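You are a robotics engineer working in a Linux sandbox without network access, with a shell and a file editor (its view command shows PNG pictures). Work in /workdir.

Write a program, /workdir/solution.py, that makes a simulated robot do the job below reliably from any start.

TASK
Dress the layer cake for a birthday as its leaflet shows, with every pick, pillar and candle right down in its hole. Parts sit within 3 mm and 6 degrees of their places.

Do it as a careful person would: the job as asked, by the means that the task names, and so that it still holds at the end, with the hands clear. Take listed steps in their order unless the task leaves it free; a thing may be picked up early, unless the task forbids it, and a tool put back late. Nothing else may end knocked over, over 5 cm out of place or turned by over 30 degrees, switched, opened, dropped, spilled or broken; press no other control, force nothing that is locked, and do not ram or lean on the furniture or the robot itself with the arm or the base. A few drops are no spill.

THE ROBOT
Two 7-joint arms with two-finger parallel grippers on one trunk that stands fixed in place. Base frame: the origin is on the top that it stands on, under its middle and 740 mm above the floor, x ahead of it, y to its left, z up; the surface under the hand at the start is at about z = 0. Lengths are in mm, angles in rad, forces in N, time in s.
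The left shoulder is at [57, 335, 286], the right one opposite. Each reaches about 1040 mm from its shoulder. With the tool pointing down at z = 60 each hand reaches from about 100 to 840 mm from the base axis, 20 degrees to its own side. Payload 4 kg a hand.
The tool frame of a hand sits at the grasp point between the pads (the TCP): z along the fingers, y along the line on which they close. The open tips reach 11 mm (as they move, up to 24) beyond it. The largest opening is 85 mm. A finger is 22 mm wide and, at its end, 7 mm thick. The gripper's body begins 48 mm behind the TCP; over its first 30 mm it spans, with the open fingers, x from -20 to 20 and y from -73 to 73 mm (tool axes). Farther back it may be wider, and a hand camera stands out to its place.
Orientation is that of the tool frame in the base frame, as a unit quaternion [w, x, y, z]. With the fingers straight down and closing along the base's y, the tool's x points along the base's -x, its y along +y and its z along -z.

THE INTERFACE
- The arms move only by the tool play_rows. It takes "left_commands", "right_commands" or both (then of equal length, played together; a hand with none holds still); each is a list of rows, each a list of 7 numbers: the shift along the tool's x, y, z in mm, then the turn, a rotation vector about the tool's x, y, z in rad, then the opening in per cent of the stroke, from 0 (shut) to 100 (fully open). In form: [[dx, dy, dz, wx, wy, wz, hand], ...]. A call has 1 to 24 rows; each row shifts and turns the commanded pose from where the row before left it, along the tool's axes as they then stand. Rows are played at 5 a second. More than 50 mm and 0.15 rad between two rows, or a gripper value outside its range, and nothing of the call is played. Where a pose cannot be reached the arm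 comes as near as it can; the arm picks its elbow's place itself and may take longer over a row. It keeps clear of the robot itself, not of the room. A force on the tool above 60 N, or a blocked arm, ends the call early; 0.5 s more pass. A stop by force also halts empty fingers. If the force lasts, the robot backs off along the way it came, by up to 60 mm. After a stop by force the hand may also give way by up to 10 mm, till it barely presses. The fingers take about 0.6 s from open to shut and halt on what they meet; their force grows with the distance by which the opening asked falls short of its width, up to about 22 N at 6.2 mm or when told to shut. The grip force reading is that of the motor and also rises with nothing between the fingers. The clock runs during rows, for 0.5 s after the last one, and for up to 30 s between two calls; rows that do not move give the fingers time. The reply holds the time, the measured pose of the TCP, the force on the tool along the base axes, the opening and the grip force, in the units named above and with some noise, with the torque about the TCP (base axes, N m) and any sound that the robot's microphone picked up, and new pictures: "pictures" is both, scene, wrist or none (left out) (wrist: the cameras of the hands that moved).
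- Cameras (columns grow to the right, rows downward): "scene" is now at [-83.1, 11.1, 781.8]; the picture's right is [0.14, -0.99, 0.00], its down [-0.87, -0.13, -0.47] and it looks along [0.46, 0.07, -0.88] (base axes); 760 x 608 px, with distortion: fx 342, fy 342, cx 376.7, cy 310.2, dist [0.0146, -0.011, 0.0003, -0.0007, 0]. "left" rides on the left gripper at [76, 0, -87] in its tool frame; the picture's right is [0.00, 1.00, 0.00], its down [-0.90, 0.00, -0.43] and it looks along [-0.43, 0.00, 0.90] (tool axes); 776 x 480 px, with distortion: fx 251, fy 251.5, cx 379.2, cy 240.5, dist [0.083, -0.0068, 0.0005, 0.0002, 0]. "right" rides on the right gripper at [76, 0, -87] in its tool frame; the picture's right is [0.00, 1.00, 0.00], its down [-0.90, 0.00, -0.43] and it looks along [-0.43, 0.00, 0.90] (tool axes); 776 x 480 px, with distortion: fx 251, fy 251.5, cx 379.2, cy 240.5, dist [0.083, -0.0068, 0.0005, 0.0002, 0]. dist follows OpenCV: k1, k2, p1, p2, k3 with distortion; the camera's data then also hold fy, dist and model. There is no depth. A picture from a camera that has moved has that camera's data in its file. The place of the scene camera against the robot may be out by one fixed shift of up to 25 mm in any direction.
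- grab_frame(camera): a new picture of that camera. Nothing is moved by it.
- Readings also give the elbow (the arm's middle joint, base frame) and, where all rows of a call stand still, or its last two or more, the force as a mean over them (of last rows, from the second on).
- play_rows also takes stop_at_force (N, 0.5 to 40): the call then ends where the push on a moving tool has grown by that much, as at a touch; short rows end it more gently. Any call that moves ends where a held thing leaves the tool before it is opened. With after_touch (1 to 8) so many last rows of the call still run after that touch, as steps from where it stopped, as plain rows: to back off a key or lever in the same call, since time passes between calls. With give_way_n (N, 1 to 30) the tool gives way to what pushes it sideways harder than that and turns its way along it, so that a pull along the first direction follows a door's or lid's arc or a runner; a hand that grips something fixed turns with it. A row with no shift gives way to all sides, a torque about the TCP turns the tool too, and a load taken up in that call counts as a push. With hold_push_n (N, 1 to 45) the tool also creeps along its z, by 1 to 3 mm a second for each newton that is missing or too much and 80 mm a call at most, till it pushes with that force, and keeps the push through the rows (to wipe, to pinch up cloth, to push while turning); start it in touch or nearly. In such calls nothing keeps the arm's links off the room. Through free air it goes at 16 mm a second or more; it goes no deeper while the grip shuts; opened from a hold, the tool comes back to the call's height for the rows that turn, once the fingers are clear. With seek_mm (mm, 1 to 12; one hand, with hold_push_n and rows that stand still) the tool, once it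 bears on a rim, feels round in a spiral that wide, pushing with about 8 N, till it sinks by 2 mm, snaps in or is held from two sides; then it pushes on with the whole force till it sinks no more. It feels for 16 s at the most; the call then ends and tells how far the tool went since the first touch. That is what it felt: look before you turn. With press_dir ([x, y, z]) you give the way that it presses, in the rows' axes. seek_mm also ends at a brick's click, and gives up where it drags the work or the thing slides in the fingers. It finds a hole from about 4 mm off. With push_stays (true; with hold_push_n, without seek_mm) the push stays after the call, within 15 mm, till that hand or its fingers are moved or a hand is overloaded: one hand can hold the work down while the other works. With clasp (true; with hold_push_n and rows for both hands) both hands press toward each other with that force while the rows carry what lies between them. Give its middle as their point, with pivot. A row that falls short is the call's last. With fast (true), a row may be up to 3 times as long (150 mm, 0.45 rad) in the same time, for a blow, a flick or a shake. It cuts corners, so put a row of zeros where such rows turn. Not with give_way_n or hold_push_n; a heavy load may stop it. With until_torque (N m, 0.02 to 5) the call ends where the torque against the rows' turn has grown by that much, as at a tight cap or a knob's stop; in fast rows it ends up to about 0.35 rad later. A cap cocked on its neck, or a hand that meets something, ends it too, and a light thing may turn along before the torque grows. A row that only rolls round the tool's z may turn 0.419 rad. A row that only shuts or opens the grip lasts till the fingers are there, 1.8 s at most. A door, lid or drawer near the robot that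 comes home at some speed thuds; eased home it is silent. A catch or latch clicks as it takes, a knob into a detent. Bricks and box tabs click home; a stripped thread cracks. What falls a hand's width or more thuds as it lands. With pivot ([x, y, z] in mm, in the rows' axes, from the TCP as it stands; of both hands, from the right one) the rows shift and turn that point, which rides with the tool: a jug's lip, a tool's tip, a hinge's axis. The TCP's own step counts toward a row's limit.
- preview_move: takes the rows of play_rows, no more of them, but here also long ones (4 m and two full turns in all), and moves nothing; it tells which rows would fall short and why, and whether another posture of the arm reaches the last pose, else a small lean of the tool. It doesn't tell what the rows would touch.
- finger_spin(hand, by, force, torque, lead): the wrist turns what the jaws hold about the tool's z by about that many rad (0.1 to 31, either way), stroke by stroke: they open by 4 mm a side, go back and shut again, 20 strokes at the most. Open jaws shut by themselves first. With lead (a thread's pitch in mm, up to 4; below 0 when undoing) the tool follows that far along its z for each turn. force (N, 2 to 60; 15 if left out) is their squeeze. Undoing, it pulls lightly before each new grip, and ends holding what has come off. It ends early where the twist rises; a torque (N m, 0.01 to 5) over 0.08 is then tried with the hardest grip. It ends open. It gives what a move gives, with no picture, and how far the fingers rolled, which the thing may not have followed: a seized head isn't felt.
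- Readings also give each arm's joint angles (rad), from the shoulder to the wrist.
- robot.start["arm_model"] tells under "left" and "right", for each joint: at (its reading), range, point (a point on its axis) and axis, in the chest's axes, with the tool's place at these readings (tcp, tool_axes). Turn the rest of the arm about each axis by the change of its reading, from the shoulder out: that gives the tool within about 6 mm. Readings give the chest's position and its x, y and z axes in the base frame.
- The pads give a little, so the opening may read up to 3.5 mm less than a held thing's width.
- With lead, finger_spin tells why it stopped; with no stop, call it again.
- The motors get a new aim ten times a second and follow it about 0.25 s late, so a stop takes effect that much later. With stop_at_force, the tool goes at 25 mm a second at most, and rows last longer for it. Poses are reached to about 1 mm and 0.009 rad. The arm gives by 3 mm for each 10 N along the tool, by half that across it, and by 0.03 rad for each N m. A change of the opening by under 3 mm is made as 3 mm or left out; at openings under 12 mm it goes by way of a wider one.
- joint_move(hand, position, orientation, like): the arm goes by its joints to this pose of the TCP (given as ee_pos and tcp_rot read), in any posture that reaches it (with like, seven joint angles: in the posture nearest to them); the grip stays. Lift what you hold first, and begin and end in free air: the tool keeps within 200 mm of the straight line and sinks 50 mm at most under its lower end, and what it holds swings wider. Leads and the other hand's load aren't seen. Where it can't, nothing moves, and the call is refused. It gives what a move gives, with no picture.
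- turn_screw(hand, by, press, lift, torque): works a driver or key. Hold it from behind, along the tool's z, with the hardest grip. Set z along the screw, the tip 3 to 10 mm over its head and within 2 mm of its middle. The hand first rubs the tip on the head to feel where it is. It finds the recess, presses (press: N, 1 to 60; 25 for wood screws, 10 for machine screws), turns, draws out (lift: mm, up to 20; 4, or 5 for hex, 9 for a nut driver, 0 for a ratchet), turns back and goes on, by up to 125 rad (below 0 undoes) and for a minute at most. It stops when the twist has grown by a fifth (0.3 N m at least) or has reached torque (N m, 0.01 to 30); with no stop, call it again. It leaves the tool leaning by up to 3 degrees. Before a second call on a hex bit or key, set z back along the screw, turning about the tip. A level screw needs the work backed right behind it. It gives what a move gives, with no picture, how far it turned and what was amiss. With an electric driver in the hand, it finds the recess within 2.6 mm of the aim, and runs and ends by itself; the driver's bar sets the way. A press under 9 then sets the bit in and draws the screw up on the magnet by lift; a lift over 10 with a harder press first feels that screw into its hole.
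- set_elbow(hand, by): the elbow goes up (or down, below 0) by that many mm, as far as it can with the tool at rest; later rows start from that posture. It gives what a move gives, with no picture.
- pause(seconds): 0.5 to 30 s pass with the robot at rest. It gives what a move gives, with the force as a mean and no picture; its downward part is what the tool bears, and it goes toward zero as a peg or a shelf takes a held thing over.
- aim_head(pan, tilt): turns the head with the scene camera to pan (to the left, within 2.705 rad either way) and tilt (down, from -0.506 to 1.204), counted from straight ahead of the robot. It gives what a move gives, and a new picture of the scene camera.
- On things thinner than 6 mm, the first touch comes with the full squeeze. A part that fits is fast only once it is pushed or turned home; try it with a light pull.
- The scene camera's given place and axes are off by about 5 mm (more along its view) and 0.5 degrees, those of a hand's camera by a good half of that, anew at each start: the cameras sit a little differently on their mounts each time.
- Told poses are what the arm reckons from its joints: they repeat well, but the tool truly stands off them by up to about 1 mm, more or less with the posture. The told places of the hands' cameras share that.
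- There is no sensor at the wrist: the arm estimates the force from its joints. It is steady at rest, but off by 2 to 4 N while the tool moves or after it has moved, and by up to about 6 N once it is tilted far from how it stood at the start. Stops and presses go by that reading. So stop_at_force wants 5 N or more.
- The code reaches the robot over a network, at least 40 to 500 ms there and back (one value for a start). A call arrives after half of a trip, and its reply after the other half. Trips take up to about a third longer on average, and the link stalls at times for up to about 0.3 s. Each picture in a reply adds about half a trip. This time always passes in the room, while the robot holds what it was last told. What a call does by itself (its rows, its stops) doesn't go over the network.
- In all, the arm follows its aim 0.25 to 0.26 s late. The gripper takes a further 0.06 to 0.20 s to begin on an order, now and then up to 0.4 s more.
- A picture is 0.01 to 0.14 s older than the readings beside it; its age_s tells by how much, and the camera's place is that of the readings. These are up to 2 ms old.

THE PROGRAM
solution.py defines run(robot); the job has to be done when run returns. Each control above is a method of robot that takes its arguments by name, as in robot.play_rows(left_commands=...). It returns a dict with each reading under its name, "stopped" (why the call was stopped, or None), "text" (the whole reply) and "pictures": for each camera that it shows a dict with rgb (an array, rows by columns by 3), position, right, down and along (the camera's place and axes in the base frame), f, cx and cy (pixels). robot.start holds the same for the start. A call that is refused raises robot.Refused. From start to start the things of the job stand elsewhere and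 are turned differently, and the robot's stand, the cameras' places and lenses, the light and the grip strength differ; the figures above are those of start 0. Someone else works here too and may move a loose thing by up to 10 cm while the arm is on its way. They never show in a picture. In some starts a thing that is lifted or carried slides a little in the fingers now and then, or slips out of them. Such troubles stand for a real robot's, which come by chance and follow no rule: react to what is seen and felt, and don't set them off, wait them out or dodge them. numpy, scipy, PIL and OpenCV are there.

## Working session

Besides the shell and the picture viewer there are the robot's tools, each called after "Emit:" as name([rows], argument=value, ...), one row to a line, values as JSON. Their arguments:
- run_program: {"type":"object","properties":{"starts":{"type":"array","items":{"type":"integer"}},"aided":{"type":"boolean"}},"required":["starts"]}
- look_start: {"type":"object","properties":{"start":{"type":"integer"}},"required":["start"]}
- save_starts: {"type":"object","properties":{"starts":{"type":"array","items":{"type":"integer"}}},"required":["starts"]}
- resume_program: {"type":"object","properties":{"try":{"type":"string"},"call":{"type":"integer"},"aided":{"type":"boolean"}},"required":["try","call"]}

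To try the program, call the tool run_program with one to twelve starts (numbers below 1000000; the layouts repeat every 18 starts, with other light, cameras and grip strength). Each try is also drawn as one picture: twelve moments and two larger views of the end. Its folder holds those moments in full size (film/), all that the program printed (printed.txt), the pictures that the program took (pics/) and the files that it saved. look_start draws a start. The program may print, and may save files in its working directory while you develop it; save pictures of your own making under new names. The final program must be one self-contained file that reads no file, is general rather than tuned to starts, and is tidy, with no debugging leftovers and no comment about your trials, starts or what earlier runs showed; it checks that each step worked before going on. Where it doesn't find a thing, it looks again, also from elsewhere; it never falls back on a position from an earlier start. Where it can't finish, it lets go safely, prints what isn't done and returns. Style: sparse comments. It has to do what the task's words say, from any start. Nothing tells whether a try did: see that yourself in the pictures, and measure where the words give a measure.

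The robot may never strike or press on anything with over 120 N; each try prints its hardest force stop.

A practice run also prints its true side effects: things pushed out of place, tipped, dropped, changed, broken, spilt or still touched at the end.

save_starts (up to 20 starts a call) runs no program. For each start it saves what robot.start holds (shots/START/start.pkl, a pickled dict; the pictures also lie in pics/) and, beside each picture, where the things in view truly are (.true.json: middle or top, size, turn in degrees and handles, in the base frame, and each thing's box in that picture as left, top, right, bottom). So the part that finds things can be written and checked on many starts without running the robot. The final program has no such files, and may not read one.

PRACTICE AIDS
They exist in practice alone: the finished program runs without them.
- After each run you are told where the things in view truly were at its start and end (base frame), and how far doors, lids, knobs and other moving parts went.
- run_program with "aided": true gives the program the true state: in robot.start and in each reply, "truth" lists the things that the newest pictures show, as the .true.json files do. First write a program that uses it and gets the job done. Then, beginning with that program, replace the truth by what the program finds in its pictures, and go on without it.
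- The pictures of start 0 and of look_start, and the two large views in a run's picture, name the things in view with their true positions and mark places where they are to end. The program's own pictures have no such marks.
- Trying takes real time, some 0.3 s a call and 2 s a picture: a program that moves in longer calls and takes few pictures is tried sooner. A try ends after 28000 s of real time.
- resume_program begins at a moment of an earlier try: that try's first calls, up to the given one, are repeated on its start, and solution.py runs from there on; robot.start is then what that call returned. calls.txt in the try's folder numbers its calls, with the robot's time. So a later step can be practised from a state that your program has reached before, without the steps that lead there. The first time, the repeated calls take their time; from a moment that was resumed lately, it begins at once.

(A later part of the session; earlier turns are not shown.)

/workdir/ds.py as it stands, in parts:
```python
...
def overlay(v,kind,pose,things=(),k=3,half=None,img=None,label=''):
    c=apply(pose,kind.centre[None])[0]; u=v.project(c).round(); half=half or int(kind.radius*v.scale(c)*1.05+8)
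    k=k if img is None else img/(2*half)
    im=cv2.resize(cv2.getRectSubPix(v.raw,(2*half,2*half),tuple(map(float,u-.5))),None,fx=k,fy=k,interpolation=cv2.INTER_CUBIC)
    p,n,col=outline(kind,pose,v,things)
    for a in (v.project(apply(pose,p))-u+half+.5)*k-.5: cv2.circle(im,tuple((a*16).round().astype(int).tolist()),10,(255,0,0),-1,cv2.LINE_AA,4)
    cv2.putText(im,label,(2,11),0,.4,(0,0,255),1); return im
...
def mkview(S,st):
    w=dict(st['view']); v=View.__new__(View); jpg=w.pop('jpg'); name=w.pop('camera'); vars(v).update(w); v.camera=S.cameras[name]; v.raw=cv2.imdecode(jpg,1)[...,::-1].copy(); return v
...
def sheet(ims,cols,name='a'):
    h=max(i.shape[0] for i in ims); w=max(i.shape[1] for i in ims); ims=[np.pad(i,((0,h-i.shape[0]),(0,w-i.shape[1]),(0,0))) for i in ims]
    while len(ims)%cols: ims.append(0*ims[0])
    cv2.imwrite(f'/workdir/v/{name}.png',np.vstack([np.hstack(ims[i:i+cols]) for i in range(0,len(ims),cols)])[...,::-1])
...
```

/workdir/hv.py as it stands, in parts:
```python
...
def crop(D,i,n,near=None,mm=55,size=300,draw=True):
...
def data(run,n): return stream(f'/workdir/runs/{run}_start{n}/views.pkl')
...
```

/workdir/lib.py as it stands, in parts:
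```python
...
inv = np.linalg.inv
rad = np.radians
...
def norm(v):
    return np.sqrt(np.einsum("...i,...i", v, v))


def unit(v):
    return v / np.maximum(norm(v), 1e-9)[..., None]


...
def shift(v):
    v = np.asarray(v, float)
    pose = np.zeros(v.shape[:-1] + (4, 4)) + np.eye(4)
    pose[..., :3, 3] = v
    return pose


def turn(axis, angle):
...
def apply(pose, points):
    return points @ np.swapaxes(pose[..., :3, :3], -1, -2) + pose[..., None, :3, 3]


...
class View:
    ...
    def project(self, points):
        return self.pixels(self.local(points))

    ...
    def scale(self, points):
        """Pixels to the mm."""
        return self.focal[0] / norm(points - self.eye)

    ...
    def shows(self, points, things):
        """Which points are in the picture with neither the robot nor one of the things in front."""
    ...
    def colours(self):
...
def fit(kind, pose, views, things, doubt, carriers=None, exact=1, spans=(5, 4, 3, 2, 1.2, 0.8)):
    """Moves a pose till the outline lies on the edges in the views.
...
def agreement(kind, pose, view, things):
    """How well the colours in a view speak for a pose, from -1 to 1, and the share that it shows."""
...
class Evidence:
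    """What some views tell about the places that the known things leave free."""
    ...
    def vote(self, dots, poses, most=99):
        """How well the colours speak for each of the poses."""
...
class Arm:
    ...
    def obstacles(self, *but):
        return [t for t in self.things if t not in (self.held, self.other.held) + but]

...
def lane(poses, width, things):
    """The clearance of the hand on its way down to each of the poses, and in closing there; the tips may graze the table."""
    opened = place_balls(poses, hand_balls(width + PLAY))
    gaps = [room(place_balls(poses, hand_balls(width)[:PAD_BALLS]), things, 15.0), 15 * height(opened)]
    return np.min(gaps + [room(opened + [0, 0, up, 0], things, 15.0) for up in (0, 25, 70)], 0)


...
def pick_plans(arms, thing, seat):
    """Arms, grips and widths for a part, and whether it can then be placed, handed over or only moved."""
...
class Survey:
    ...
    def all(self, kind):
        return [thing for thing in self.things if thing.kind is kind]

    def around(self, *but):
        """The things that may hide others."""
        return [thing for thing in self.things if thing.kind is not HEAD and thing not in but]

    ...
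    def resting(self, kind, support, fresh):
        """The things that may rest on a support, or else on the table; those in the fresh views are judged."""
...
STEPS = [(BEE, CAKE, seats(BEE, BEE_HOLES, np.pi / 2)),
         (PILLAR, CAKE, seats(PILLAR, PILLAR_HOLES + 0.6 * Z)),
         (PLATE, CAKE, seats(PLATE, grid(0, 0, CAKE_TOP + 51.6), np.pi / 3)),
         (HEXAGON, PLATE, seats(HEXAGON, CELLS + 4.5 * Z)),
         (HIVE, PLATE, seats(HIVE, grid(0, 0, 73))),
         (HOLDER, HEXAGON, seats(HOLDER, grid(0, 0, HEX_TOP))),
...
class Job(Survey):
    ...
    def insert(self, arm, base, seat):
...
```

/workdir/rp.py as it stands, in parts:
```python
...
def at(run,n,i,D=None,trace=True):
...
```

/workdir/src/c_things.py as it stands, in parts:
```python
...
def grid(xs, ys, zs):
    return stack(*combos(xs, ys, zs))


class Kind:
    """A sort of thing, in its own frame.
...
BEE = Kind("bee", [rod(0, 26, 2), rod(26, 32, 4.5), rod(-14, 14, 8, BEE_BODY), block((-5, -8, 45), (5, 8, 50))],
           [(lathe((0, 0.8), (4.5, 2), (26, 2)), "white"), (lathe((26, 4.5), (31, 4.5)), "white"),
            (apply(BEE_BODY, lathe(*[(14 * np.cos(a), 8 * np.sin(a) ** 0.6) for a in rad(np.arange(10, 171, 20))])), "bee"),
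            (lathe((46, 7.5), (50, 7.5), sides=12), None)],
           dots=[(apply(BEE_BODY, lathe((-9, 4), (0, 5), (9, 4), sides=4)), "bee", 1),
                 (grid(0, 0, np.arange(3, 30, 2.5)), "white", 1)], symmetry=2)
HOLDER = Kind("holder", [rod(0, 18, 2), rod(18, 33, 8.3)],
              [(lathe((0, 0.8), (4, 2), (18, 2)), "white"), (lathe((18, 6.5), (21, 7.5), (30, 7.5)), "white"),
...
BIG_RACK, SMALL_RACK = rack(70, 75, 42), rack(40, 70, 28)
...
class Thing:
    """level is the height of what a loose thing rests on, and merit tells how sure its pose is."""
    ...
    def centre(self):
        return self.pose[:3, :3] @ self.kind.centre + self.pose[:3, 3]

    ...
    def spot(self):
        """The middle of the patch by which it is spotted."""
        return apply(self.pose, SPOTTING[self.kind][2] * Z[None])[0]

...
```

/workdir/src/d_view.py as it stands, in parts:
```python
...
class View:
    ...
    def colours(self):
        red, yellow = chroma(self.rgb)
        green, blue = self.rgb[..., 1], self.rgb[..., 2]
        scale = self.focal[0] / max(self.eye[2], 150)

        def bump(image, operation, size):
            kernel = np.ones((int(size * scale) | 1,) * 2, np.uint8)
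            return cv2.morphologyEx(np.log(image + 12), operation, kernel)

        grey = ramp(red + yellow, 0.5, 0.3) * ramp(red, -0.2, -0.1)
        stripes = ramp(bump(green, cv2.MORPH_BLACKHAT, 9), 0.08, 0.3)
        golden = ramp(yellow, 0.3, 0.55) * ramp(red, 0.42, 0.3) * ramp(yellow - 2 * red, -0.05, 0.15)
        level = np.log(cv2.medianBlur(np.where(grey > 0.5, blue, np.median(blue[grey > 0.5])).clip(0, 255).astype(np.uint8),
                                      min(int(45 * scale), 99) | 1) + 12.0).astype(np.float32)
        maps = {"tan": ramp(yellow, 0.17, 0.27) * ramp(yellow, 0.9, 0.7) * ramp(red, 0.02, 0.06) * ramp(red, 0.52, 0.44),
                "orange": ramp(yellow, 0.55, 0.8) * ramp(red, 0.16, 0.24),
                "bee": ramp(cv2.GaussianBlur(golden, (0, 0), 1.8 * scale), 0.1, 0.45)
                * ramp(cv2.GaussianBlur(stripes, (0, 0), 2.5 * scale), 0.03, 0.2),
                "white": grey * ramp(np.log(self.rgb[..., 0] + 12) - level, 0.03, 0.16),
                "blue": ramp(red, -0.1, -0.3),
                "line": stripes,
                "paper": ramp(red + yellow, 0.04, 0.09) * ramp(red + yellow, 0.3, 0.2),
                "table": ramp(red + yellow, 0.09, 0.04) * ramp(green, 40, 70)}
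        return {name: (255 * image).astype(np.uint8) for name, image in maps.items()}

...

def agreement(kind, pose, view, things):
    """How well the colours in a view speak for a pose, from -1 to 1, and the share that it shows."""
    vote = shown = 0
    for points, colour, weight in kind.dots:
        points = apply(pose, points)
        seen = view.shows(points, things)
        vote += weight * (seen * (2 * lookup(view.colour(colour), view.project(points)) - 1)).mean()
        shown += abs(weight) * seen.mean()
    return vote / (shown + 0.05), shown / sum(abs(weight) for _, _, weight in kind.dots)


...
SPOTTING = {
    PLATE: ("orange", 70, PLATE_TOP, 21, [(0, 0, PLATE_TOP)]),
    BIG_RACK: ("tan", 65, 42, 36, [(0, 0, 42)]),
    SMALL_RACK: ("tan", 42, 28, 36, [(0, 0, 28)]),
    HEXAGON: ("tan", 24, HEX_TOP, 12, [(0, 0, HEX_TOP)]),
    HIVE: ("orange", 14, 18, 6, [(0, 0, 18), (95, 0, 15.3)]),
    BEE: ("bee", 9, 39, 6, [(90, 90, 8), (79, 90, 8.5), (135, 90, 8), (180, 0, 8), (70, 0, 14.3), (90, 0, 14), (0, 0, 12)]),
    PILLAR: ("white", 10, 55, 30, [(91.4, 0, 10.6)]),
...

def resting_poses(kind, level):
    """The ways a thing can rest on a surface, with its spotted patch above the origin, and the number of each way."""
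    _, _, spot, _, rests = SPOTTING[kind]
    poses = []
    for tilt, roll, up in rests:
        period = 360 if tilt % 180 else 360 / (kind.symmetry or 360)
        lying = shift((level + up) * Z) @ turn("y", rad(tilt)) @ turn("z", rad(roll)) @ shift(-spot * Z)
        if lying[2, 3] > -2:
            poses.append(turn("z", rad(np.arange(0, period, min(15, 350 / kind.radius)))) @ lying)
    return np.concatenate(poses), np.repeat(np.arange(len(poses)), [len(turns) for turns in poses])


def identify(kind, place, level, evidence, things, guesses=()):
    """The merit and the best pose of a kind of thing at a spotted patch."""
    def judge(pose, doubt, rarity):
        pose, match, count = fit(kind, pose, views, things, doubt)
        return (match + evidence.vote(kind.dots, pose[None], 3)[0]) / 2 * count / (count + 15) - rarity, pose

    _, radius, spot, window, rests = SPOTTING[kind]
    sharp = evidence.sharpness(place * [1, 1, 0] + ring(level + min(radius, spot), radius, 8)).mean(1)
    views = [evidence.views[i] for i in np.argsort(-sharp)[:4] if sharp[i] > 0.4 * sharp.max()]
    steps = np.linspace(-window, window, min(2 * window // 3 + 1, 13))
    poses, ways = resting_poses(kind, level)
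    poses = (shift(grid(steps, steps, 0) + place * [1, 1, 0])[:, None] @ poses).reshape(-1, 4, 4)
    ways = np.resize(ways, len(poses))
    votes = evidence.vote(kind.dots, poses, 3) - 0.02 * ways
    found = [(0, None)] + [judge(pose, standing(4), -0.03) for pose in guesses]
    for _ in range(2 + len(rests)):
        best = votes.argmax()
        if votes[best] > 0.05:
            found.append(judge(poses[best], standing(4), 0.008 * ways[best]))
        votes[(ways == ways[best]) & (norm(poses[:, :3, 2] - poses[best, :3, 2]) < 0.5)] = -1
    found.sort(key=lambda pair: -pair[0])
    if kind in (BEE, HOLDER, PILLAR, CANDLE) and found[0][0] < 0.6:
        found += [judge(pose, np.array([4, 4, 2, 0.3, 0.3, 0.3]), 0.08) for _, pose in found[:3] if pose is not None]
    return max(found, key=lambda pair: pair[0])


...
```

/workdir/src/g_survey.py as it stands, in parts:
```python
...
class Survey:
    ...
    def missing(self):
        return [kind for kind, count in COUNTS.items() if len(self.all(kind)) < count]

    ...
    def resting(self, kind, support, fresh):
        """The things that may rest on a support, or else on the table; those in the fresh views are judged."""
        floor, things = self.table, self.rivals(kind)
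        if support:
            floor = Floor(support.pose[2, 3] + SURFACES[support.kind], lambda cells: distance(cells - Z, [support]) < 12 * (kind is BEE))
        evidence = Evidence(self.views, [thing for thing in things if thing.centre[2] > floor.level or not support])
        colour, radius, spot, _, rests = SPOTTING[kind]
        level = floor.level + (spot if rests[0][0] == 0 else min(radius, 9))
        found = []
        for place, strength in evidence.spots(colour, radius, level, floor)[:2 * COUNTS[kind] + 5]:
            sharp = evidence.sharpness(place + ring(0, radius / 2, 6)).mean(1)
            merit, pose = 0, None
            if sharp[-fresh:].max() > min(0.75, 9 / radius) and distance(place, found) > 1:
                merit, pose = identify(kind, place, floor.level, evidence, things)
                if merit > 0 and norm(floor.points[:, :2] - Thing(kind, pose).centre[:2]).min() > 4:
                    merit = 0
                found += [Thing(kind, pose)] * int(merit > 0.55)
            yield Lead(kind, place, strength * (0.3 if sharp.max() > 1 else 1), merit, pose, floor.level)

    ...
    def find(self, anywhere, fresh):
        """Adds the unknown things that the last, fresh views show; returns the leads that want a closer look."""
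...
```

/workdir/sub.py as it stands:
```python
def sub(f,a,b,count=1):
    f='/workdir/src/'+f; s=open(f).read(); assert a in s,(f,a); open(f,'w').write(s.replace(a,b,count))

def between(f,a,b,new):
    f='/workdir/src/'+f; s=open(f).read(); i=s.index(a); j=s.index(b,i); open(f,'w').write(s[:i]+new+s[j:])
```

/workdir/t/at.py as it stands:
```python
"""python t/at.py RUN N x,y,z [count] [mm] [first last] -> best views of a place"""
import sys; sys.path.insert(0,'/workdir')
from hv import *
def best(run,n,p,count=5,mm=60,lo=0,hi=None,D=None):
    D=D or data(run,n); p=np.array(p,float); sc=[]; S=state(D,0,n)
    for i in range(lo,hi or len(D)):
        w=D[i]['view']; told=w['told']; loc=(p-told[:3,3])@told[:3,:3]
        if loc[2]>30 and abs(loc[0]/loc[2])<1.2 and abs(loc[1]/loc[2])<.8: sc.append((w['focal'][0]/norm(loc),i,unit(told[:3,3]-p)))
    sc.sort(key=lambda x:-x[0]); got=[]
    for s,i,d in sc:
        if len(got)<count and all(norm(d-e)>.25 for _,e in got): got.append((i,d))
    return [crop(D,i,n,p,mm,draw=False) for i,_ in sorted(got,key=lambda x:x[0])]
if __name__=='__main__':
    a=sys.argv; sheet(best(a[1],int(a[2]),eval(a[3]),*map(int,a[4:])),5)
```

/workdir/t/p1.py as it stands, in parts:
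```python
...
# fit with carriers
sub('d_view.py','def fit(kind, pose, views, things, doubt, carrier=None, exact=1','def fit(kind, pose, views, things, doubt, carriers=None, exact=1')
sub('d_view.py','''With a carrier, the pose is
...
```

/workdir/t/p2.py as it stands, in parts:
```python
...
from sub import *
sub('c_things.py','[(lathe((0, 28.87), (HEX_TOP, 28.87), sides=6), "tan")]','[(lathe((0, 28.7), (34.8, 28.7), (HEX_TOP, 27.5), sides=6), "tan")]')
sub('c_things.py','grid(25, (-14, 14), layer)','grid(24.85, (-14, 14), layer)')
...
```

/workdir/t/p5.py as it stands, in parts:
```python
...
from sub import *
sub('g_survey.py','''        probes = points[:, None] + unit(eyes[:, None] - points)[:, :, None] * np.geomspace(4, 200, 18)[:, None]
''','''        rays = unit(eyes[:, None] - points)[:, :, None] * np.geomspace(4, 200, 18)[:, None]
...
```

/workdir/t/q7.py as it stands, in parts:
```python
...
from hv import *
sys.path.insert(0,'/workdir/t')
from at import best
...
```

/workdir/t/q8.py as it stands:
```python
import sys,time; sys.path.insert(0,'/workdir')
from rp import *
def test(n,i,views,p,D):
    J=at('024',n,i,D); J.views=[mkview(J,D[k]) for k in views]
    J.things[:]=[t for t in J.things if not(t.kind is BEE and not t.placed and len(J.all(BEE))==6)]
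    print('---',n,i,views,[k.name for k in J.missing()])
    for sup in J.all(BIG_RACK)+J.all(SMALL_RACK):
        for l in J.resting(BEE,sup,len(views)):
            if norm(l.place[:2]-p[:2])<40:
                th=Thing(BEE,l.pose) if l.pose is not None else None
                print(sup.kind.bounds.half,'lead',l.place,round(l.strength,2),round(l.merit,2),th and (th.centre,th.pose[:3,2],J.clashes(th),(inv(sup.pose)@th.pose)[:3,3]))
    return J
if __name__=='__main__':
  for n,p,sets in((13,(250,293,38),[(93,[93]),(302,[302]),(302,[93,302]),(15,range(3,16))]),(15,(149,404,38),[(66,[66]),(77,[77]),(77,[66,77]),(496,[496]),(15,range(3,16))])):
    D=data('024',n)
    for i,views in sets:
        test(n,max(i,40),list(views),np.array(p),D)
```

```bash
cd /workdir && cat > t/q9.py <<'E'
import sys,time; sys.path.insert(0,'/workdir')
from rp import *
ims=[]
for n,p,sets in((13,(250,293,38),[[93,302],[93,255,302]]),(15,(149,404,38),[[66,77],[66,77,152,230,496]])):
    D=data('024',n)
    for views in sets:
        J=at('024',n,views[0],D); V=[mkview(J,D[k]) for k in views]; rk=J.all(BIG_RACK)[0]
        best=(0,)
        for yaw in rad(np.arange(0,180,15)):
          for tx,ty in((0,0),(.25,0),(-.25,0),(0,.25),(0,-.25)):
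            p0=shift(np.array(p,float))@turn('x',tx)@turn('y',ty)@turn('z',yaw)@shift(-BEE.centre)
            pose,m,c=fit(BEE,p0,V,J.around(),np.array([4,4,2,.3,.3,.3]))
            best=max(best,(m*c/(c+15),pose,m,c),key=lambda x:x[0])
        pose=best[1]; th=Thing(BEE,pose)
        print(n,views,'match %.2f n %d'%best[2:],th.centre,pose[:3,2],'spot in rack',apply(inv(rk.pose),th.spot[None]),'tip',(inv(rk.pose)@pose)[:3,3],[np.round(agreement(BEE,pose,v,J.around()),2) for v in V])
        E=Evidence(V,[t for t in J.around() if t.centre[2]>42]); print('  vote',E.vote(BEE.dots,pose[None],3),E.vote(BEE.dots[:1],pose[None],3),E.vote(BEE.dots[1:],pose[None],3))
        if len(views)>2:
            ims+=[overlay(v,BEE,pose,J.around(),img=260)[:260,:260] for v in V]
sheet(ims,4)
E
python t/q9.py
```

```text
13 [93, 302] match 0.79 n 94 [249.97 293.2   38.22] [-0.01  0.06  1.  ] spot in rack [[-53.76  78.6   52.22]] tip [-53.53  76.25  13.29] [array([0.11, 0.91]), array([-0.4,  1. ])]
  vote [-0.19] [-0.02] [-0.4]
13 [93, 255, 302] match 0.78 n 182 [249.99 293.04  38.31] [-0.01  0.07  1.  ] spot in rack [[-53.72  78.57  52.3 ]] tip [-53.53  75.86  13.39] [array([0.15, 0.86]), array([-0.79,  0.92]), array([-0.4,  1. ])]
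  vote [-0.4] [-0.19] [-0.64]
15 [66, 77] match 0.87 n 125 [151.15 401.73  37.93] [-0.01  0.07  1.  ] spot in rack [[-57.08  78.26  51.97]] tip [-57.    75.61  13.06] [array([-0.01,  1.  ]), array([-0.44,  1.  ])]
  vote [-0.37] [0.2] [-1.]
15 [66, 77, 152, 230, 496] match 0.79 n 285 [150.54 403.07  38.65] [-0.01  0.07  1.  ] spot in rack [[-57.51  79.65  52.7 ]] tip [-57.38  77.07  13.78] [array([-0.02,  1.  ]), array([-0.33,  1.  ]), array([-0.26,  1.  ]), array([0.1 , 0.82]), array([-0.35,  1.  ])]
  vote [-0.36] [0.34] [-0.92]
```

View /workdir/v/a.png

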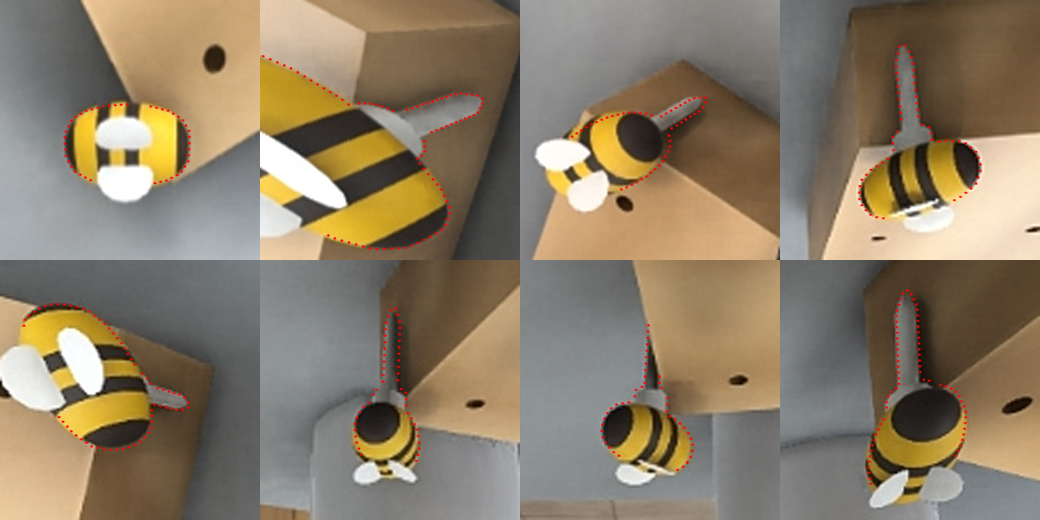

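```bash
cd /workdir && python - <<'E'
from sub import *
sub('c_things.py','''HOLDER = Kind("holder"''','''STANDING_BEE_DOTS = [(grid((-9, 9), (-3, 3), 40), "bee", 1.5), (grid((-2, 2), (-4, 4), 48), "white", 0.5)]
HOLDER = Kind("holder"''')
sub('d_view.py','''def agreement(kind, pose, view, things):''','''def dots_of(kind, pose):
    """A bee that stands shows its wings, while its spike is hidden or in the shade."""
    return STANDING_BEE_DOTS if kind is BEE and pose[2, 2] > 0.9 else kind.dots


def agreement(kind, pose, view, things):''')
sub('d_view.py','''    for points, colour, weight in kind.dots:
        points = apply(pose, points)''','''    for points, colour, weight in dots_of(kind, pose):
        points = apply(pose, points)''')
sub('d_view.py','''shown / sum(abs(weight) for _, _, weight in kind.dots)''','''shown / sum(abs(weight) for _, _, weight in dots_of(kind, pose))''')
between('d_view.py','def resting_poses','def identify','''def resting_poses(kind, level):
    """For each way in which a thing can rest on a surface, its poses with its spotted patch above the origin."""
    _, _, spot, _, rests = SPOTTING[kind]
    for tilt, roll, up in rests:
        period = 360 if tilt % 180 else 360 / (kind.symmetry or 360)
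        lying = shift((level + up) * Z) @ turn("y", rad(tilt)) @ turn("z", rad(roll)) @ shift(-spot * Z)
        if lying[2, 3] > -2:
            yield turn("z", rad(np.arange(0, period, min(15, 350 / kind.radius)))) @ lying


''')
sub('d_view.py','''evidence.vote(kind.dots, pose[None], 3)[0]''','''evidence.vote(dots_of(kind, pose), pose[None], 3)[0]''')
between('d_view.py','    poses, ways = resting_poses(kind, level)','    found = [(0, None)]','''    shifts = shift(grid(steps, steps, 0) + place * [1, 1, 0])[:, None]
    groups = [(shifts @ turns).reshape(-1, 4, 4) for turns in resting_poses(kind, level)]
    poses, ways = np.concatenate(groups), np.repeat(np.arange(len(groups)), [len(group) for group in groups])
    votes = np.concatenate([evidence.vote(dots_of(kind, group[0]), group, 3) for group in groups]) - 0.02 * ways
''')
sub('d_view.py','''(0, 0, 12)]),''','''(0, 0, 11)]),''')
E
python build.py && python t/q8.py; sed -i 's/E.vote(BEE.dots,pose/E.vote(STANDING_BEE_DOTS,pose/; s/BEE.dots\[/STANDING_BEE_DOTS[/g' t/q9.py; python t/q9.py
```

```text
--- 13 93 [93] ['bee']
[70. 75. 21.] lead [253.   294.    50.99] 0.1 0.35 (array([250.14, 293.91,  38.99]), array([-0.,  0.,  1.]), np.False_, array([-53.51,  78.47,  14.02]))
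--- 13 302 [302] ['bee']
[70. 75. 21.] lead [250.   294.    50.99] 0.2 0.33 (array([249.55, 293.4 ,  38.99]), array([-0.,  0.,  1.]), np.False_, array([-54.91,  78.54,  14.02]))
--- 13 302 [93, 302] ['bee']
[70. 75. 21.] lead [250.   294.    50.99] 0.14 0.36 (array([250.07, 293.85,  38.99]), array([-0.,  0.,  1.]), np.False_, array([-54.38,  78.99,  14.02]))
--- 13 40 [3, 4, 5, 6, 7, 8, 9, 10, 11, 12, 13, 14, 15] ['bee']
[70. 75. 21.] lead [247.   288.    50.99] 0.34 0 None
--- 15 66 [66] ['bee']
[70. 75. 21.] lead [151.   402.    50.98] 0.72 0 None
--- 15 77 [77] ['bee']
[70. 75. 21.] lead [151.   405.    50.98] 0.14 0.35 (array([150.48, 402.04,  37.69]), array([-0.01,  0.06,  1.  ]), np.False_, array([-57.61,  76.08,  12.82]))
--- 15 77 [66, 77] ['bee']
[70. 75. 21.] lead [151.   405.    50.98] 0.14 0.38 (array([150.48, 402.04,  37.69]), array([-0.01,  0.06,  1.  ]), np.False_, array([-57.61,  76.08,  12.82]))
--- 15 496 [496] ['bee']
--- 15 40 [3, 4, 5, 6, 7, 8, 9, 10, 11, 12, 13, 14, 15] ['bee']
[70. 75. 21.] lead [151.   402.    50.98] 0.68 0 None
13 [93, 302] match 0.79 n 94 [249.97 293.2   38.22] [-0.01  0.06  1.  ] spot in rack [[-53.76  78.6   52.22]] tip [-53.53  76.25  13.29] [array([0.27, 1.  ]), array([-0.32,  1.  ])]
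  vote [0.01] [-0.33] [1.]
13 [93, 255, 302] match 0.78 n 182 [249.99 293.04  38.31] [-0.01  0.07  1.  ] spot in rack [[-53.72  78.57  52.3 ]] tip [-53.53  75.86  13.39] [array([0.27, 1.  ]), array([-0.48,  0.75]), array([-0.31,  1.  ])]
  vote [-0.11] [-0.46] [0.92]
15 [66, 77] match 0.87 n 125 [151.15 401.73  37.93] [-0.01  0.07  1.  ] spot in rack [[-57.08  78.26  51.97]] tip [-57.    75.61  13.06] [array([0.98, 1.  ]), array([0.32, 1.  ])]
  vote [0.39] [0.21] [1.]
15 [66, 77, 152, 230, 496] match 0.79 n 285 [150.54 403.07  38.65] [-0.01  0.07  1.  ] spot in rack [[-57.51  79.65  52.7 ]] tip [-57.38  77.07  13.78] [array([0.98, 1.  ]), array([0.34, 1.  ]), array([0.55, 1.  ]), array([0.64, 1.  ]), array([0.07, 1.  ])]
  vote [0.43] [0.15] [0.99]
```

```bash
cd /workdir && cat > t/q10.py <<'E'
import sys,time; sys.path.insert(0,'/workdir'); sys.path.insert(0,'/workdir/t')
from rp import *
ims=[]
for n,p in((13,(250,293,52)),(15,(150.5,403,52))):
    D=data('024',n); p=np.array(p,float); J=at('024',n,40,D); got=[]
    for i in range(3,len(D)):
        w=D[i]['view']; e=w['told'][:3,3]; loc=(p-e)@w['told'][:3,:3]
        if w['camera']!='scene' and 140<norm(loc)<300 and unit(e-p)[2]>.7 and abs(loc[0]/loc[2])<1.1 and abs(loc[1]/loc[2])<.8 and loc[2]>0: got.append(i)
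    print(n,len(got))
    for i in got[::max(1,len(got)//10)][:10]:
        J=at('024',n,max(i,20),D); v=mkview(J,D[i]); J.views=[v]
        J.things[:]=[t for t in J.things if not(t.kind is BEE and not t.placed and norm(t.centre-p)<40)]
        if not J.all(BIG_RACK) or not v.shows(p[None],J.around())[0]: continue
        out=[(round(l.strength,2),round(l.merit,2),l.pose is not None and l.pose[2,2].round(2)) for l in J.resting(BEE,J.all(BIG_RACK)[0],1) if norm(l.place-p)<20]
        print(i,'dist %.0f'%norm(v.eye-p),[tuple(map(float,o)) for o in out])
        u=v.project(p).round(); h=int(30*v.scale(p))
        a=cv2.resize(cv2.getRectSubPix(v.raw,(2*h,2*h),tuple(map(float,u))),(150,150)); b=cv2.resize(cv2.getRectSubPix(v.colours['bee'],(2*h,2*h),tuple(map(float,u))),(150,150))
        cv2.putText(a,str(i),(2,12),0,.45,(0,0,255),1); ims.append(np.vstack([a,np.dstack([b]*3)]))
sheet(ims,10)
E
python t/q10.py
```

```text
13 78
17 dist 208 [(0.15000000596046448, 0.27, 1.0)]
80 dist 296 [(0.47999998927116394, 0.45, 1.0)]
215 dist 172 [(0.14000000059604645, 0.14, 1.0)]
286 dist 151 [(0.10000000149011612, 0.27, 1.0)]
350 dist 184 [(0.10000000149011612, 0.48, 1.0)]
449 dist 221 [(0.11999999731779099, 0.55, 1.0)]
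521 dist 163 [(0.1899999976158142, 0.39, 1.0)]
607 dist 200 [(0.09000000357627869, 0.43, 1.0)]
686 dist 274 [(0.5099999904632568, 0.21, -0.71)]
15 49
23 dist 263 [(0.6299999952316284, 0.46, 1.0)]
77 dist 146 [(0.14000000059604645, 0.35, 1.0)]
134 dist 231 [(0.1599999964237213, 0.48, 1.0)]
175 dist 205 [(0.1899999976158142, 0.39, 1.0)]
314 dist 206 [(0.14000000059604645, 0.31, 1.0)]
399 dist 189 [(0.10999999940395355, 0.45, 1.0)]
459 dist 188 [(0.10999999940395355, 0.32, 1.0)]
562 dist 199 [(0.11999999731779099, 0.43, 1.0)]
630 dist 223 [(0.15000000596046448, 0.33, 1.0)]
702 dist 187 [(0.10000000149011612, 0.23, -1.0), (0.09000000357627869, 0.22, 1.0)]
```

View /workdir/v/a.png

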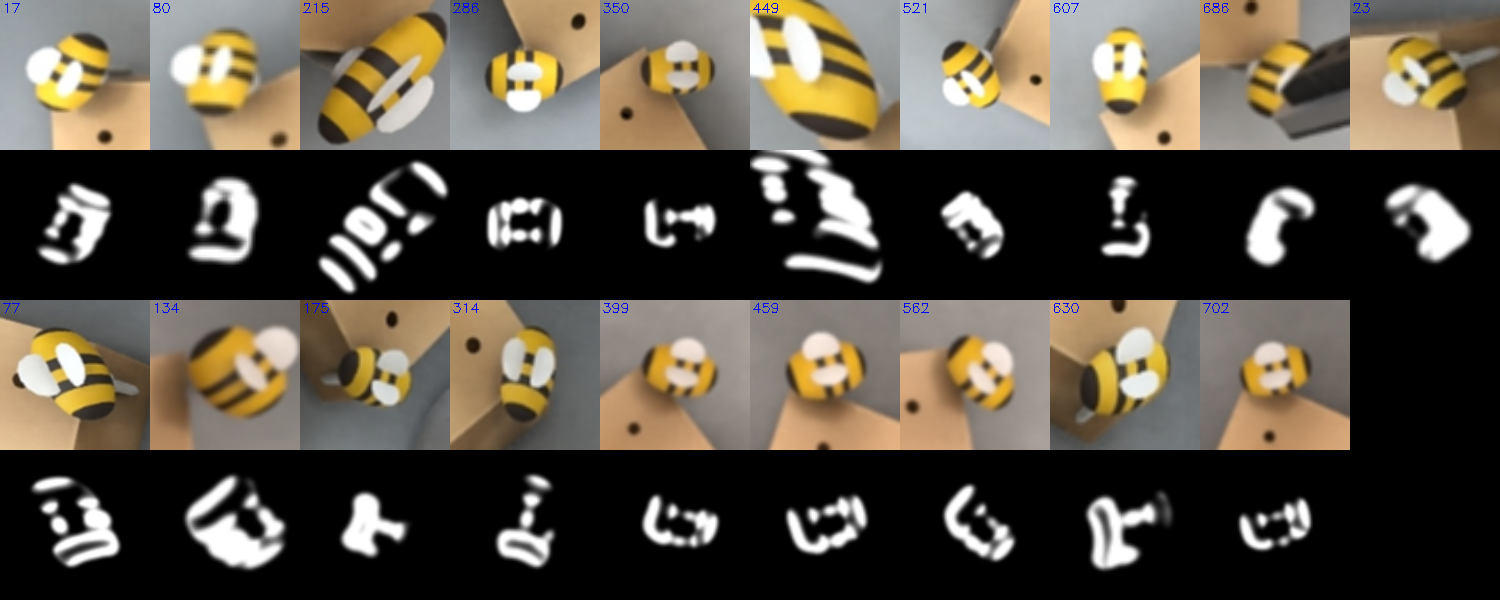

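```bash
cd /workdir && python - <<'E'
from sub import *
sub('c_things.py','''(grid((-9, 9), (-3, 3), 40), "bee", 1.5), (grid((-2, 2), (-4, 4), 48), "white", 0.5)''','''(grid((-8, 8), (-3, 3), 41), "golden", 1), (grid((-2, 2), (-4, 4), 48), "white", 1)''')
sub('d_view.py','''                "white": grey''','''                "golden": golden,
                "white": grey''')
E
python build.py && python t/q10.py && python t/q8.py
```

```text
13 78
17 dist 208 [(0.15000000596046448, 0.54, 1.0)]
80 dist 296 [(0.47999998927116394, 0.48, 1.0)]
215 dist 172 [(0.14000000059604645, 0.56, 1.0)]
286 dist 151 [(0.10000000149011612, 0.6, 1.0)]
350 dist 184 [(0.10000000149011612, 0.53, 1.0)]
449 dist 221 [(0.11999999731779099, 0.51, 0.98)]
521 dist 163 [(0.1899999976158142, 0.58, 1.0)]
607 dist 200 [(0.09000000357627869, 0.45, 1.0)]
686 dist 274 [(0.5099999904632568, 0.21, 0.0)]
15 49
23 dist 263 [(0.6299999952316284, 0.58, 1.0)]
77 dist 146 [(0.14000000059604645, 0.58, 1.0)]
134 dist 231 [(0.1599999964237213, 0.51, 1.0)]
175 dist 205 [(0.1899999976158142, 0.35, 1.0)]
314 dist 206 [(0.14000000059604645, 0.45, 1.0)]
399 dist 189 [(0.10999999940395355, 0.55, 1.0)]
459 dist 188 [(0.10999999940395355, 0.56, 1.0)]
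562 dist 199 [(0.11999999731779099, 0.56, 1.0)]
630 dist 223 [(0.15000000596046448, 0.38, 1.0)]
702 dist 187 [(0.10000000149011612, 0.54, 1.0), (0.09000000357627869, 0.53, 1.0)]
--- 13 93 [93] ['bee']
[70. 75. 21.] lead [253.   294.    50.99] 0.1 0.61 (array([250.15, 293.9 ,  38.99]), array([-0.,  0.,  1.]), np.False_, array([-53.5 ,  78.46,  14.02]))
--- 13 302 [302] ['bee']
[70. 75. 21.] lead [250.   294.    50.99] 0.2 0.41 (array([249.29, 292.99,  39.64]), array([0.01, 0.05, 1.  ]), np.False_, array([-55.32,  76.86,  14.7 ]))
--- 13 302 [93, 302] ['bee']
[70. 75. 21.] lead [250.   294.    50.99] 0.14 0.6 (array([250.11, 293.89,  38.99]), array([-0.,  0.,  1.]), np.False_, array([-54.34,  79.02,  14.02]))
--- 13 40 [3, 4, 5, 6, 7, 8, 9, 10, 11, 12, 13, 14, 15] ['bee']
[70. 75. 21.] lead [247.   288.    50.99] 0.34 0 None
--- 15 66 [66] ['bee']
[70. 75. 21.] lead [151.   402.    50.98] 0.72 0 None
--- 15 77 [77] ['bee']
[70. 75. 21.] lead [151.   405.    50.98] 0.14 0.58 (array([150.48, 402.04,  37.7 ]), array([-0.01,  0.06,  1.  ]), np.False_, array([-57.6 ,  76.08,  12.83]))
--- 15 77 [66, 77] ['bee']
[70. 75. 21.] lead [151.   405.    50.98] 0.14 0.59 (array([150.48, 402.04,  37.7 ]), array([-0.01,  0.06,  1.  ]), np.False_, array([-57.6 ,  76.08,  12.83]))
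--- 15 496 [496] ['bee']
--- 15 40 [3, 4, 5, 6, 7, 8, 9, 10, 11, 12, 13, 14, 15] ['bee']
[70. 75. 21.] lead [151.   402.    50.98] 0.68 0 None
```

```bash
cd /workdir && python - <<'E'
from sub import *
sub('g_survey.py','''< 12 * (kind is BEE))''','''< 6 * (kind is BEE))''')
E
python build.py && python t/q10.py | cut -c1-90 && cat > t/q11.py <<'E'
import sys,time; sys.path.insert(0,'/workdir')
from rp import *
for n,i in((13,521),(15,562)):
    D=data('024',n); J=at('024',n,i,D); J.views=[mkview(J,D[i])]
    print([k.name for k in J.missing()]); J.find(True,1)
    for th in J.all(BEE):
        if not th.placed and th.level==42 or th.centre[2]>30 and not th.placed:
            seat=J.cake.pose@STEPS[0][2][5]
            pl=list(itertools.islice(pick_plans(J.arms,th,seat),10))
            print(th.centre,th.merit,[(a.name,w,u,p[:3,2].round(2),lane(p,w,a.obstacles(th)).round(1)) for a,p,w,u in pl[:3]])
E
python t/q11.py
```

```text
13 78
17 dist 208 [(0.10999999940395355, 0.54, 1.0)]
80 dist 296 [(0.4099999964237213, 0.48, 1.0)]
215 dist 172 [(0.10999999940395355, 0.56, 1.0)]
286 dist 151 [(0.07999999821186066, 0.6, 1.0)]
350 dist 184 [(0.10000000149011612, 0.53, 1.0)]
449 dist 221 [(0.07999999821186066, 0.51, 0.98)]
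521 dist 163 [(0.15000000596046448, 0.58, 1.0)]
607 dist 200 [(0.09000000357627869, 0.45, 1.0)]
686 dist 274 [(0.4699999988079071, 0.0, -0.71)]
15 49
23 dist 263 [(0.4300000071525574, 0.58, 1.0)]
77 dist 146 [(0.09000000357627869, 0.58, 1.0)]
134 dist 231 [(0.12999999523162842, 0.51, 1.0)]
175 dist 205 [(0.14000000059604645, 0.35, 1.0)]
314 dist 206 [(0.09000000357627869, 0.45, 1.0)]
399 dist 189 [(0.10999999940395355, 0.55, 1.0)]
459 dist 188 [(0.10000000149011612, 0.56, 1.0)]
562 dist 199 [(0.10999999940395355, 0.53, 1.0)]
630 dist 223 [(0.10000000149011612, 0.38, 1.0)]
702 dist 187 [(0.09000000357627869, 0.53, 1.0)]
['bee']
  cand bee 0.58 [248. 293.  37.] 1.0
  cand bee 0.28 [208. 295.   6.] 0.19
[247.86 293.04  37.38] 0.5782724392723675 [('right', 16, 'place', array([-0.06, -0.07, -1.  ]), np.float64(2.7)), ('right', 16, 'place', array([-0.06, -0.07, -1.  ]), np.float64(2.7)), ('right', 16, 'place', array([ 0.06,  0.16, -0.98]), np.float64(2.2))]
['bee']
  cand bee 0.53 [150. 405.  38.] 1.0
[150.13 404.88  37.95] 0.5332018173730214 [('left', 16, 'place', array([-0.61, -0.62, -0.49]), np.float64(3.4)), ('left', 16, 'place', array([-0.5, -0.5, -0.7]), np.float64(1.8)), ('left', 16, 'place', array([-0.61, -0.62, -0.49]), np.float64(3.4))]
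```

```bash
cd /workdir && python t/q6.py; grep -n -E "==|push|can't be got|GAVE" runs/024_start12/log.txt | head -60; python - <<'E'
import sys; sys.path.insert(0,'/workdir'); sys.path.insert(0,'/workdir/t')
from hv import *
from at import best
sheet(best('024',12,(372,210,8),4,110,0,126)+best('024',12,(390,200,8),4,110,150,400),4)
E
```

```text
  table [-438.5   -61.53    0.  ] [402.74 613.43  -0.55]
  cand pillar 0.67 [383. 197.  11.] -0.02
  cand pillar 0.34 [365. 205.  11.] -0.02
next work place [1233.74 1257.3   140.  ] -45.0 False
rack [439.68 288.75  20.72] 135.0 False
hexagon cake [ 82.65 143.9   18.  ] 34.0 False
hexagon cake [ 94.17 -54.78  17.99] 51.0 False
hexagon cake [-110.62   55.93   18.  ] 22.0 False
rack [ 187.49 -145.38   14.  ] 105.0 False
bee [362.04 223.61   8.  ] 98.0 False
pillar [474.12 249.81  49.99] 0.0 False
pillar [512.55 288.15  49.97] 0.0 False
candle [ 241.85 -155.36   35.5 ] 0.0 False
candle [ 193.55 -168.76   35.49] -0.0 False
candle [ 145.18 -181.95   35.49] 0.0 False
hive [  32.42 -232.29   17.01] -1.0 False
bee [255.73 176.57  75.78] -165.0 True
bee [191.61 110.66  75.86] -106.0 True
bee [213.86  21.97  76.51] -44.0 True
bee [303.63   1.59  77.11] 15.0 True
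bee [368.78  63.88  77.04] 76.0 True
pillar [382.52 196.89  10.89] -18.0 False
bee plans 0 [] 0.2696197032928467
 pushes 10 [('right', array([-0.06,  0.34, -0.94]), array([ 29., -17.,   0.])), ('left', array([-0.06,  0.34, -0.94]), array([ 29., -17.,   0.])), ('left', array([-0.06,  0.34, -0.94]), array([ 29., -17.,   0.]))] 7.047950983047485
pillar plans 0 [] 0.9092864990234375
 pushes 20 [('right', array([-0.07, -0.06, -1.  ]), array([ 81., -81.,   0.])), ('left', array([-0.07, -0.06, -1.  ]), array([ 81., -81.,   0.])), ('right', array([ 0.17, -0.3 , -0.94]), array([ 81., -81.,   0.]))] 6.145738363265991
143: 277  98  44 == bee at [539.3 348.    9.5] yaw 71 tilt 70
170: 349 151  53 == bee at [379.2 370.6   8. ] yaw 53 tilt 90
199: 441 218  66 == bee at [482.2  39.    8. ] yaw -105 tilt 90 TRUE [ 0.8 -0.  -0. ] yaw 75.0 tilt 90
228: 550 289  82 == bee at [288.7 398.6   5.8] yaw 12 tilt 79 TRUE [0.3 2.4 0.2] yaw -169.0 tilt 79
232: 575 299  83   push right [ 0.1  0.6 -0.8] [57.  98.7  0. ]
304: 682 337  99 == bee at [311.1 444.3   8. ] yaw 10 tilt 90 TRUE [-0.1  1.7  0. ] yaw -170.0 tilt 90
328: 770 404 112 == bee at [311.5 370.9   8. ] yaw -21 tilt 90
353: 862 472 124 == bee at [362.1 222.3   8. ] yaw 97 tilt 90
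367: 902 496 129 == bee at [362.1 223.1   8. ] yaw 97 tilt 90
379: 933 514 133 == bee at [361.9 224.3   8. ] yaw 95 tilt 90
389: 957 528 136 == bee at [362.  223.8   8. ] yaw 95 tilt 90
390: 963 529 136   push right [ 0.3 -0.  -0.9] [ 24. -24.   0.]
407: 991 544 142 == bee at [377.  206.1   8. ] yaw 78 tilt 90
412:1012 549 143   push right [ 0.3 -0.2 -0.9] [ 29.4 -17.    0. ]
427:1038 562 147 == bee at [393.1 197.3   5.8] yaw 90 tilt 79
432:1044 564 148 !!  the bee can't be got at
434:1056 567 149 == bee at [393.8 197.9   5.8] yaw 89 tilt 79
435:1056 567 149 !!  the bee can't be got at
437:1056 568 150 == bee at [393.8 197.9   5.8] yaw 89 tilt 79
438:1056 568 150 !!  the bee can't be got at
440:1056 569 151 == bee at [393.8 197.9   5.8] yaw 89 tilt 79
441:1056 569 151 !!  the bee can't be got at
443:1056 570 152 == bee at [393.8 197.9   5.8] yaw 89 tilt 79
444:1056 570 152 !!  the bee can't be got at
446:1056 571 153 == bee at [393.8 197.9   5.8] yaw 89 tilt 79
447:1056 571 153 !!  the bee can't be got at
449:1056 572 154 == bee at [393.8 197.9   5.8] yaw 89 tilt 79
450:1056 572 154 !!  the bee can't be got at
452:1056 573 155 == bee at [393.8 197.9   5.8] yaw 89 tilt 79
453:1056 573 155 !!  the bee can't be got at
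455:1056 574 156 == bee at [393.8 197.9   5.8] yaw 89 tilt 79
456:1056 574 156 !!  the bee can't be got at
458:1056 575 157 == bee at [393.8 197.9   5.8] yaw 89 tilt 79
459:1056 575 157 !!  the bee can't be got at
461:1056 576 158 == bee at [393.8 197.9   5.8] yaw 89 tilt 79
462:1056 576 158 !!  the bee can't be got at
463:1056 576 158 GAVE UP the bee can't be got at
465:1056 577 159 == pillar at [-219.2  401.1   10.9] yaw 115 tilt 91
480:1188 599 164 == pillar at [474.1 249.8  50. ] yaw 0 tilt 0 TRUE [0.9 3.2 0. ] yaw -135.0 tilt 0
509:1257 659 174 == pillar at [515.  293.1  50. ] yaw 10 tilt 0 TRUE [-1.  -1.1  0. ] yaw -135.0 tilt 0
532:1326 714 183 == pillar at [-253.6  369.5   10.9] yaw 139 tilt 91
547:1366 733 188 == pillar at [-252.6  369.3   10.9] yaw 139 tilt 91
559:1403 750 193 == pillar at [-260.7  345.7   10.9] yaw -137 tilt 91
564:1420 757 195   push left [-0.1 -0.7 -0.7] [  8.8 -32.8   0. ]
577:1449 772 201 == pillar at [-203.6  208.9   10.9] yaw 22 tilt 91
589:1488 786 206 == pillar at [-265.7  213.9   10.9] yaw 42 tilt 91
607:1547 808 213 == pillar at [-124.8  315.9   10.9] yaw -148 tilt 91
622:1609 836 218 == pillar at [-150.8  303.    10.9] yaw -124 tilt 91
637:1670 857 223 == pillar at [-157.3  300.6   10.9] yaw -124 tilt 91
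650:1706 870 228 == pillar at [-190.3  254.    10.9] yaw -144 tilt 91
665:1748 891 233 == pillar at [-194.3  251.7   10.9] yaw -143 tilt 91
680:1784 904 238 == pillar at [-202.9  362.2   10.9] yaw 131 tilt 91
692:1834 920 243 == pillar at [-195.1  353.3   10.9] yaw 42 tilt 91
707:1881 943 248 == pillar at [-191.6  353.3   10.9] yaw 41 tilt 91
719:1898 951 252 == pillar at [-149.5  296.3   10.9] yaw -56 tilt 91
734:1931 968 257 == pillar at [-201.3  315.3   10.9] yaw -179 tilt 91
749:1979 987 262 == pillar at [-202.2  314.9   10.9] yaw -178 tilt 91
763:2027 1008 266 GAVE UP the fingers missed the pillarTraceback (most recent call last):
  File "<stdin>", line 4, in <module>
  File "/workdir/t/at.py", line 7, in best
    w=D[i]['view']; told=w['told']; loc=(p-told[:3,3])@told[:3,:3]
      ~^^^
IndexError: list index out of range
```

View /workdir/v/a.png

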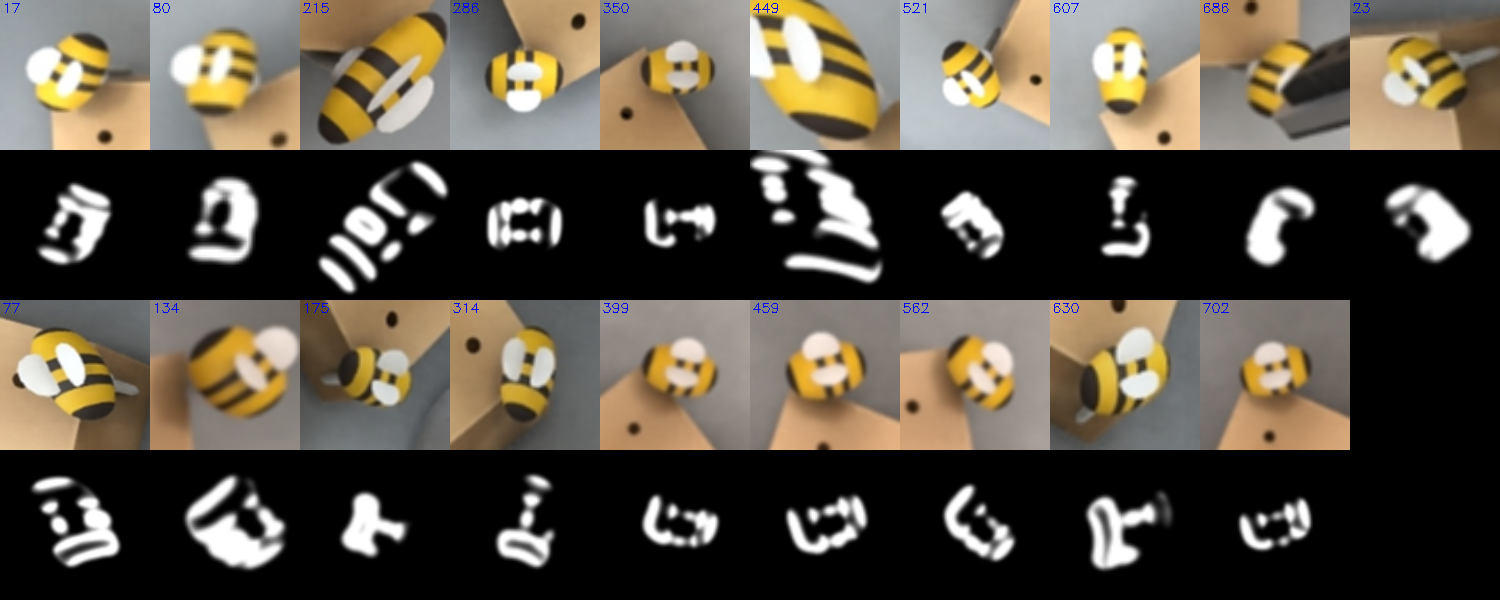

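```bash
cd /workdir && python - <<'E'
import sys; sys.path.insert(0,'/workdir'); sys.path.insert(0,'/workdir/t')
from hv import *
from at import best
D=data('024',12)
sheet([crop(D,i,12,np.array([372,210,8.]),110,370,False) for i in (124,125,129,136,142,143,147,148)],4)
E
```

```text
(no output)
```

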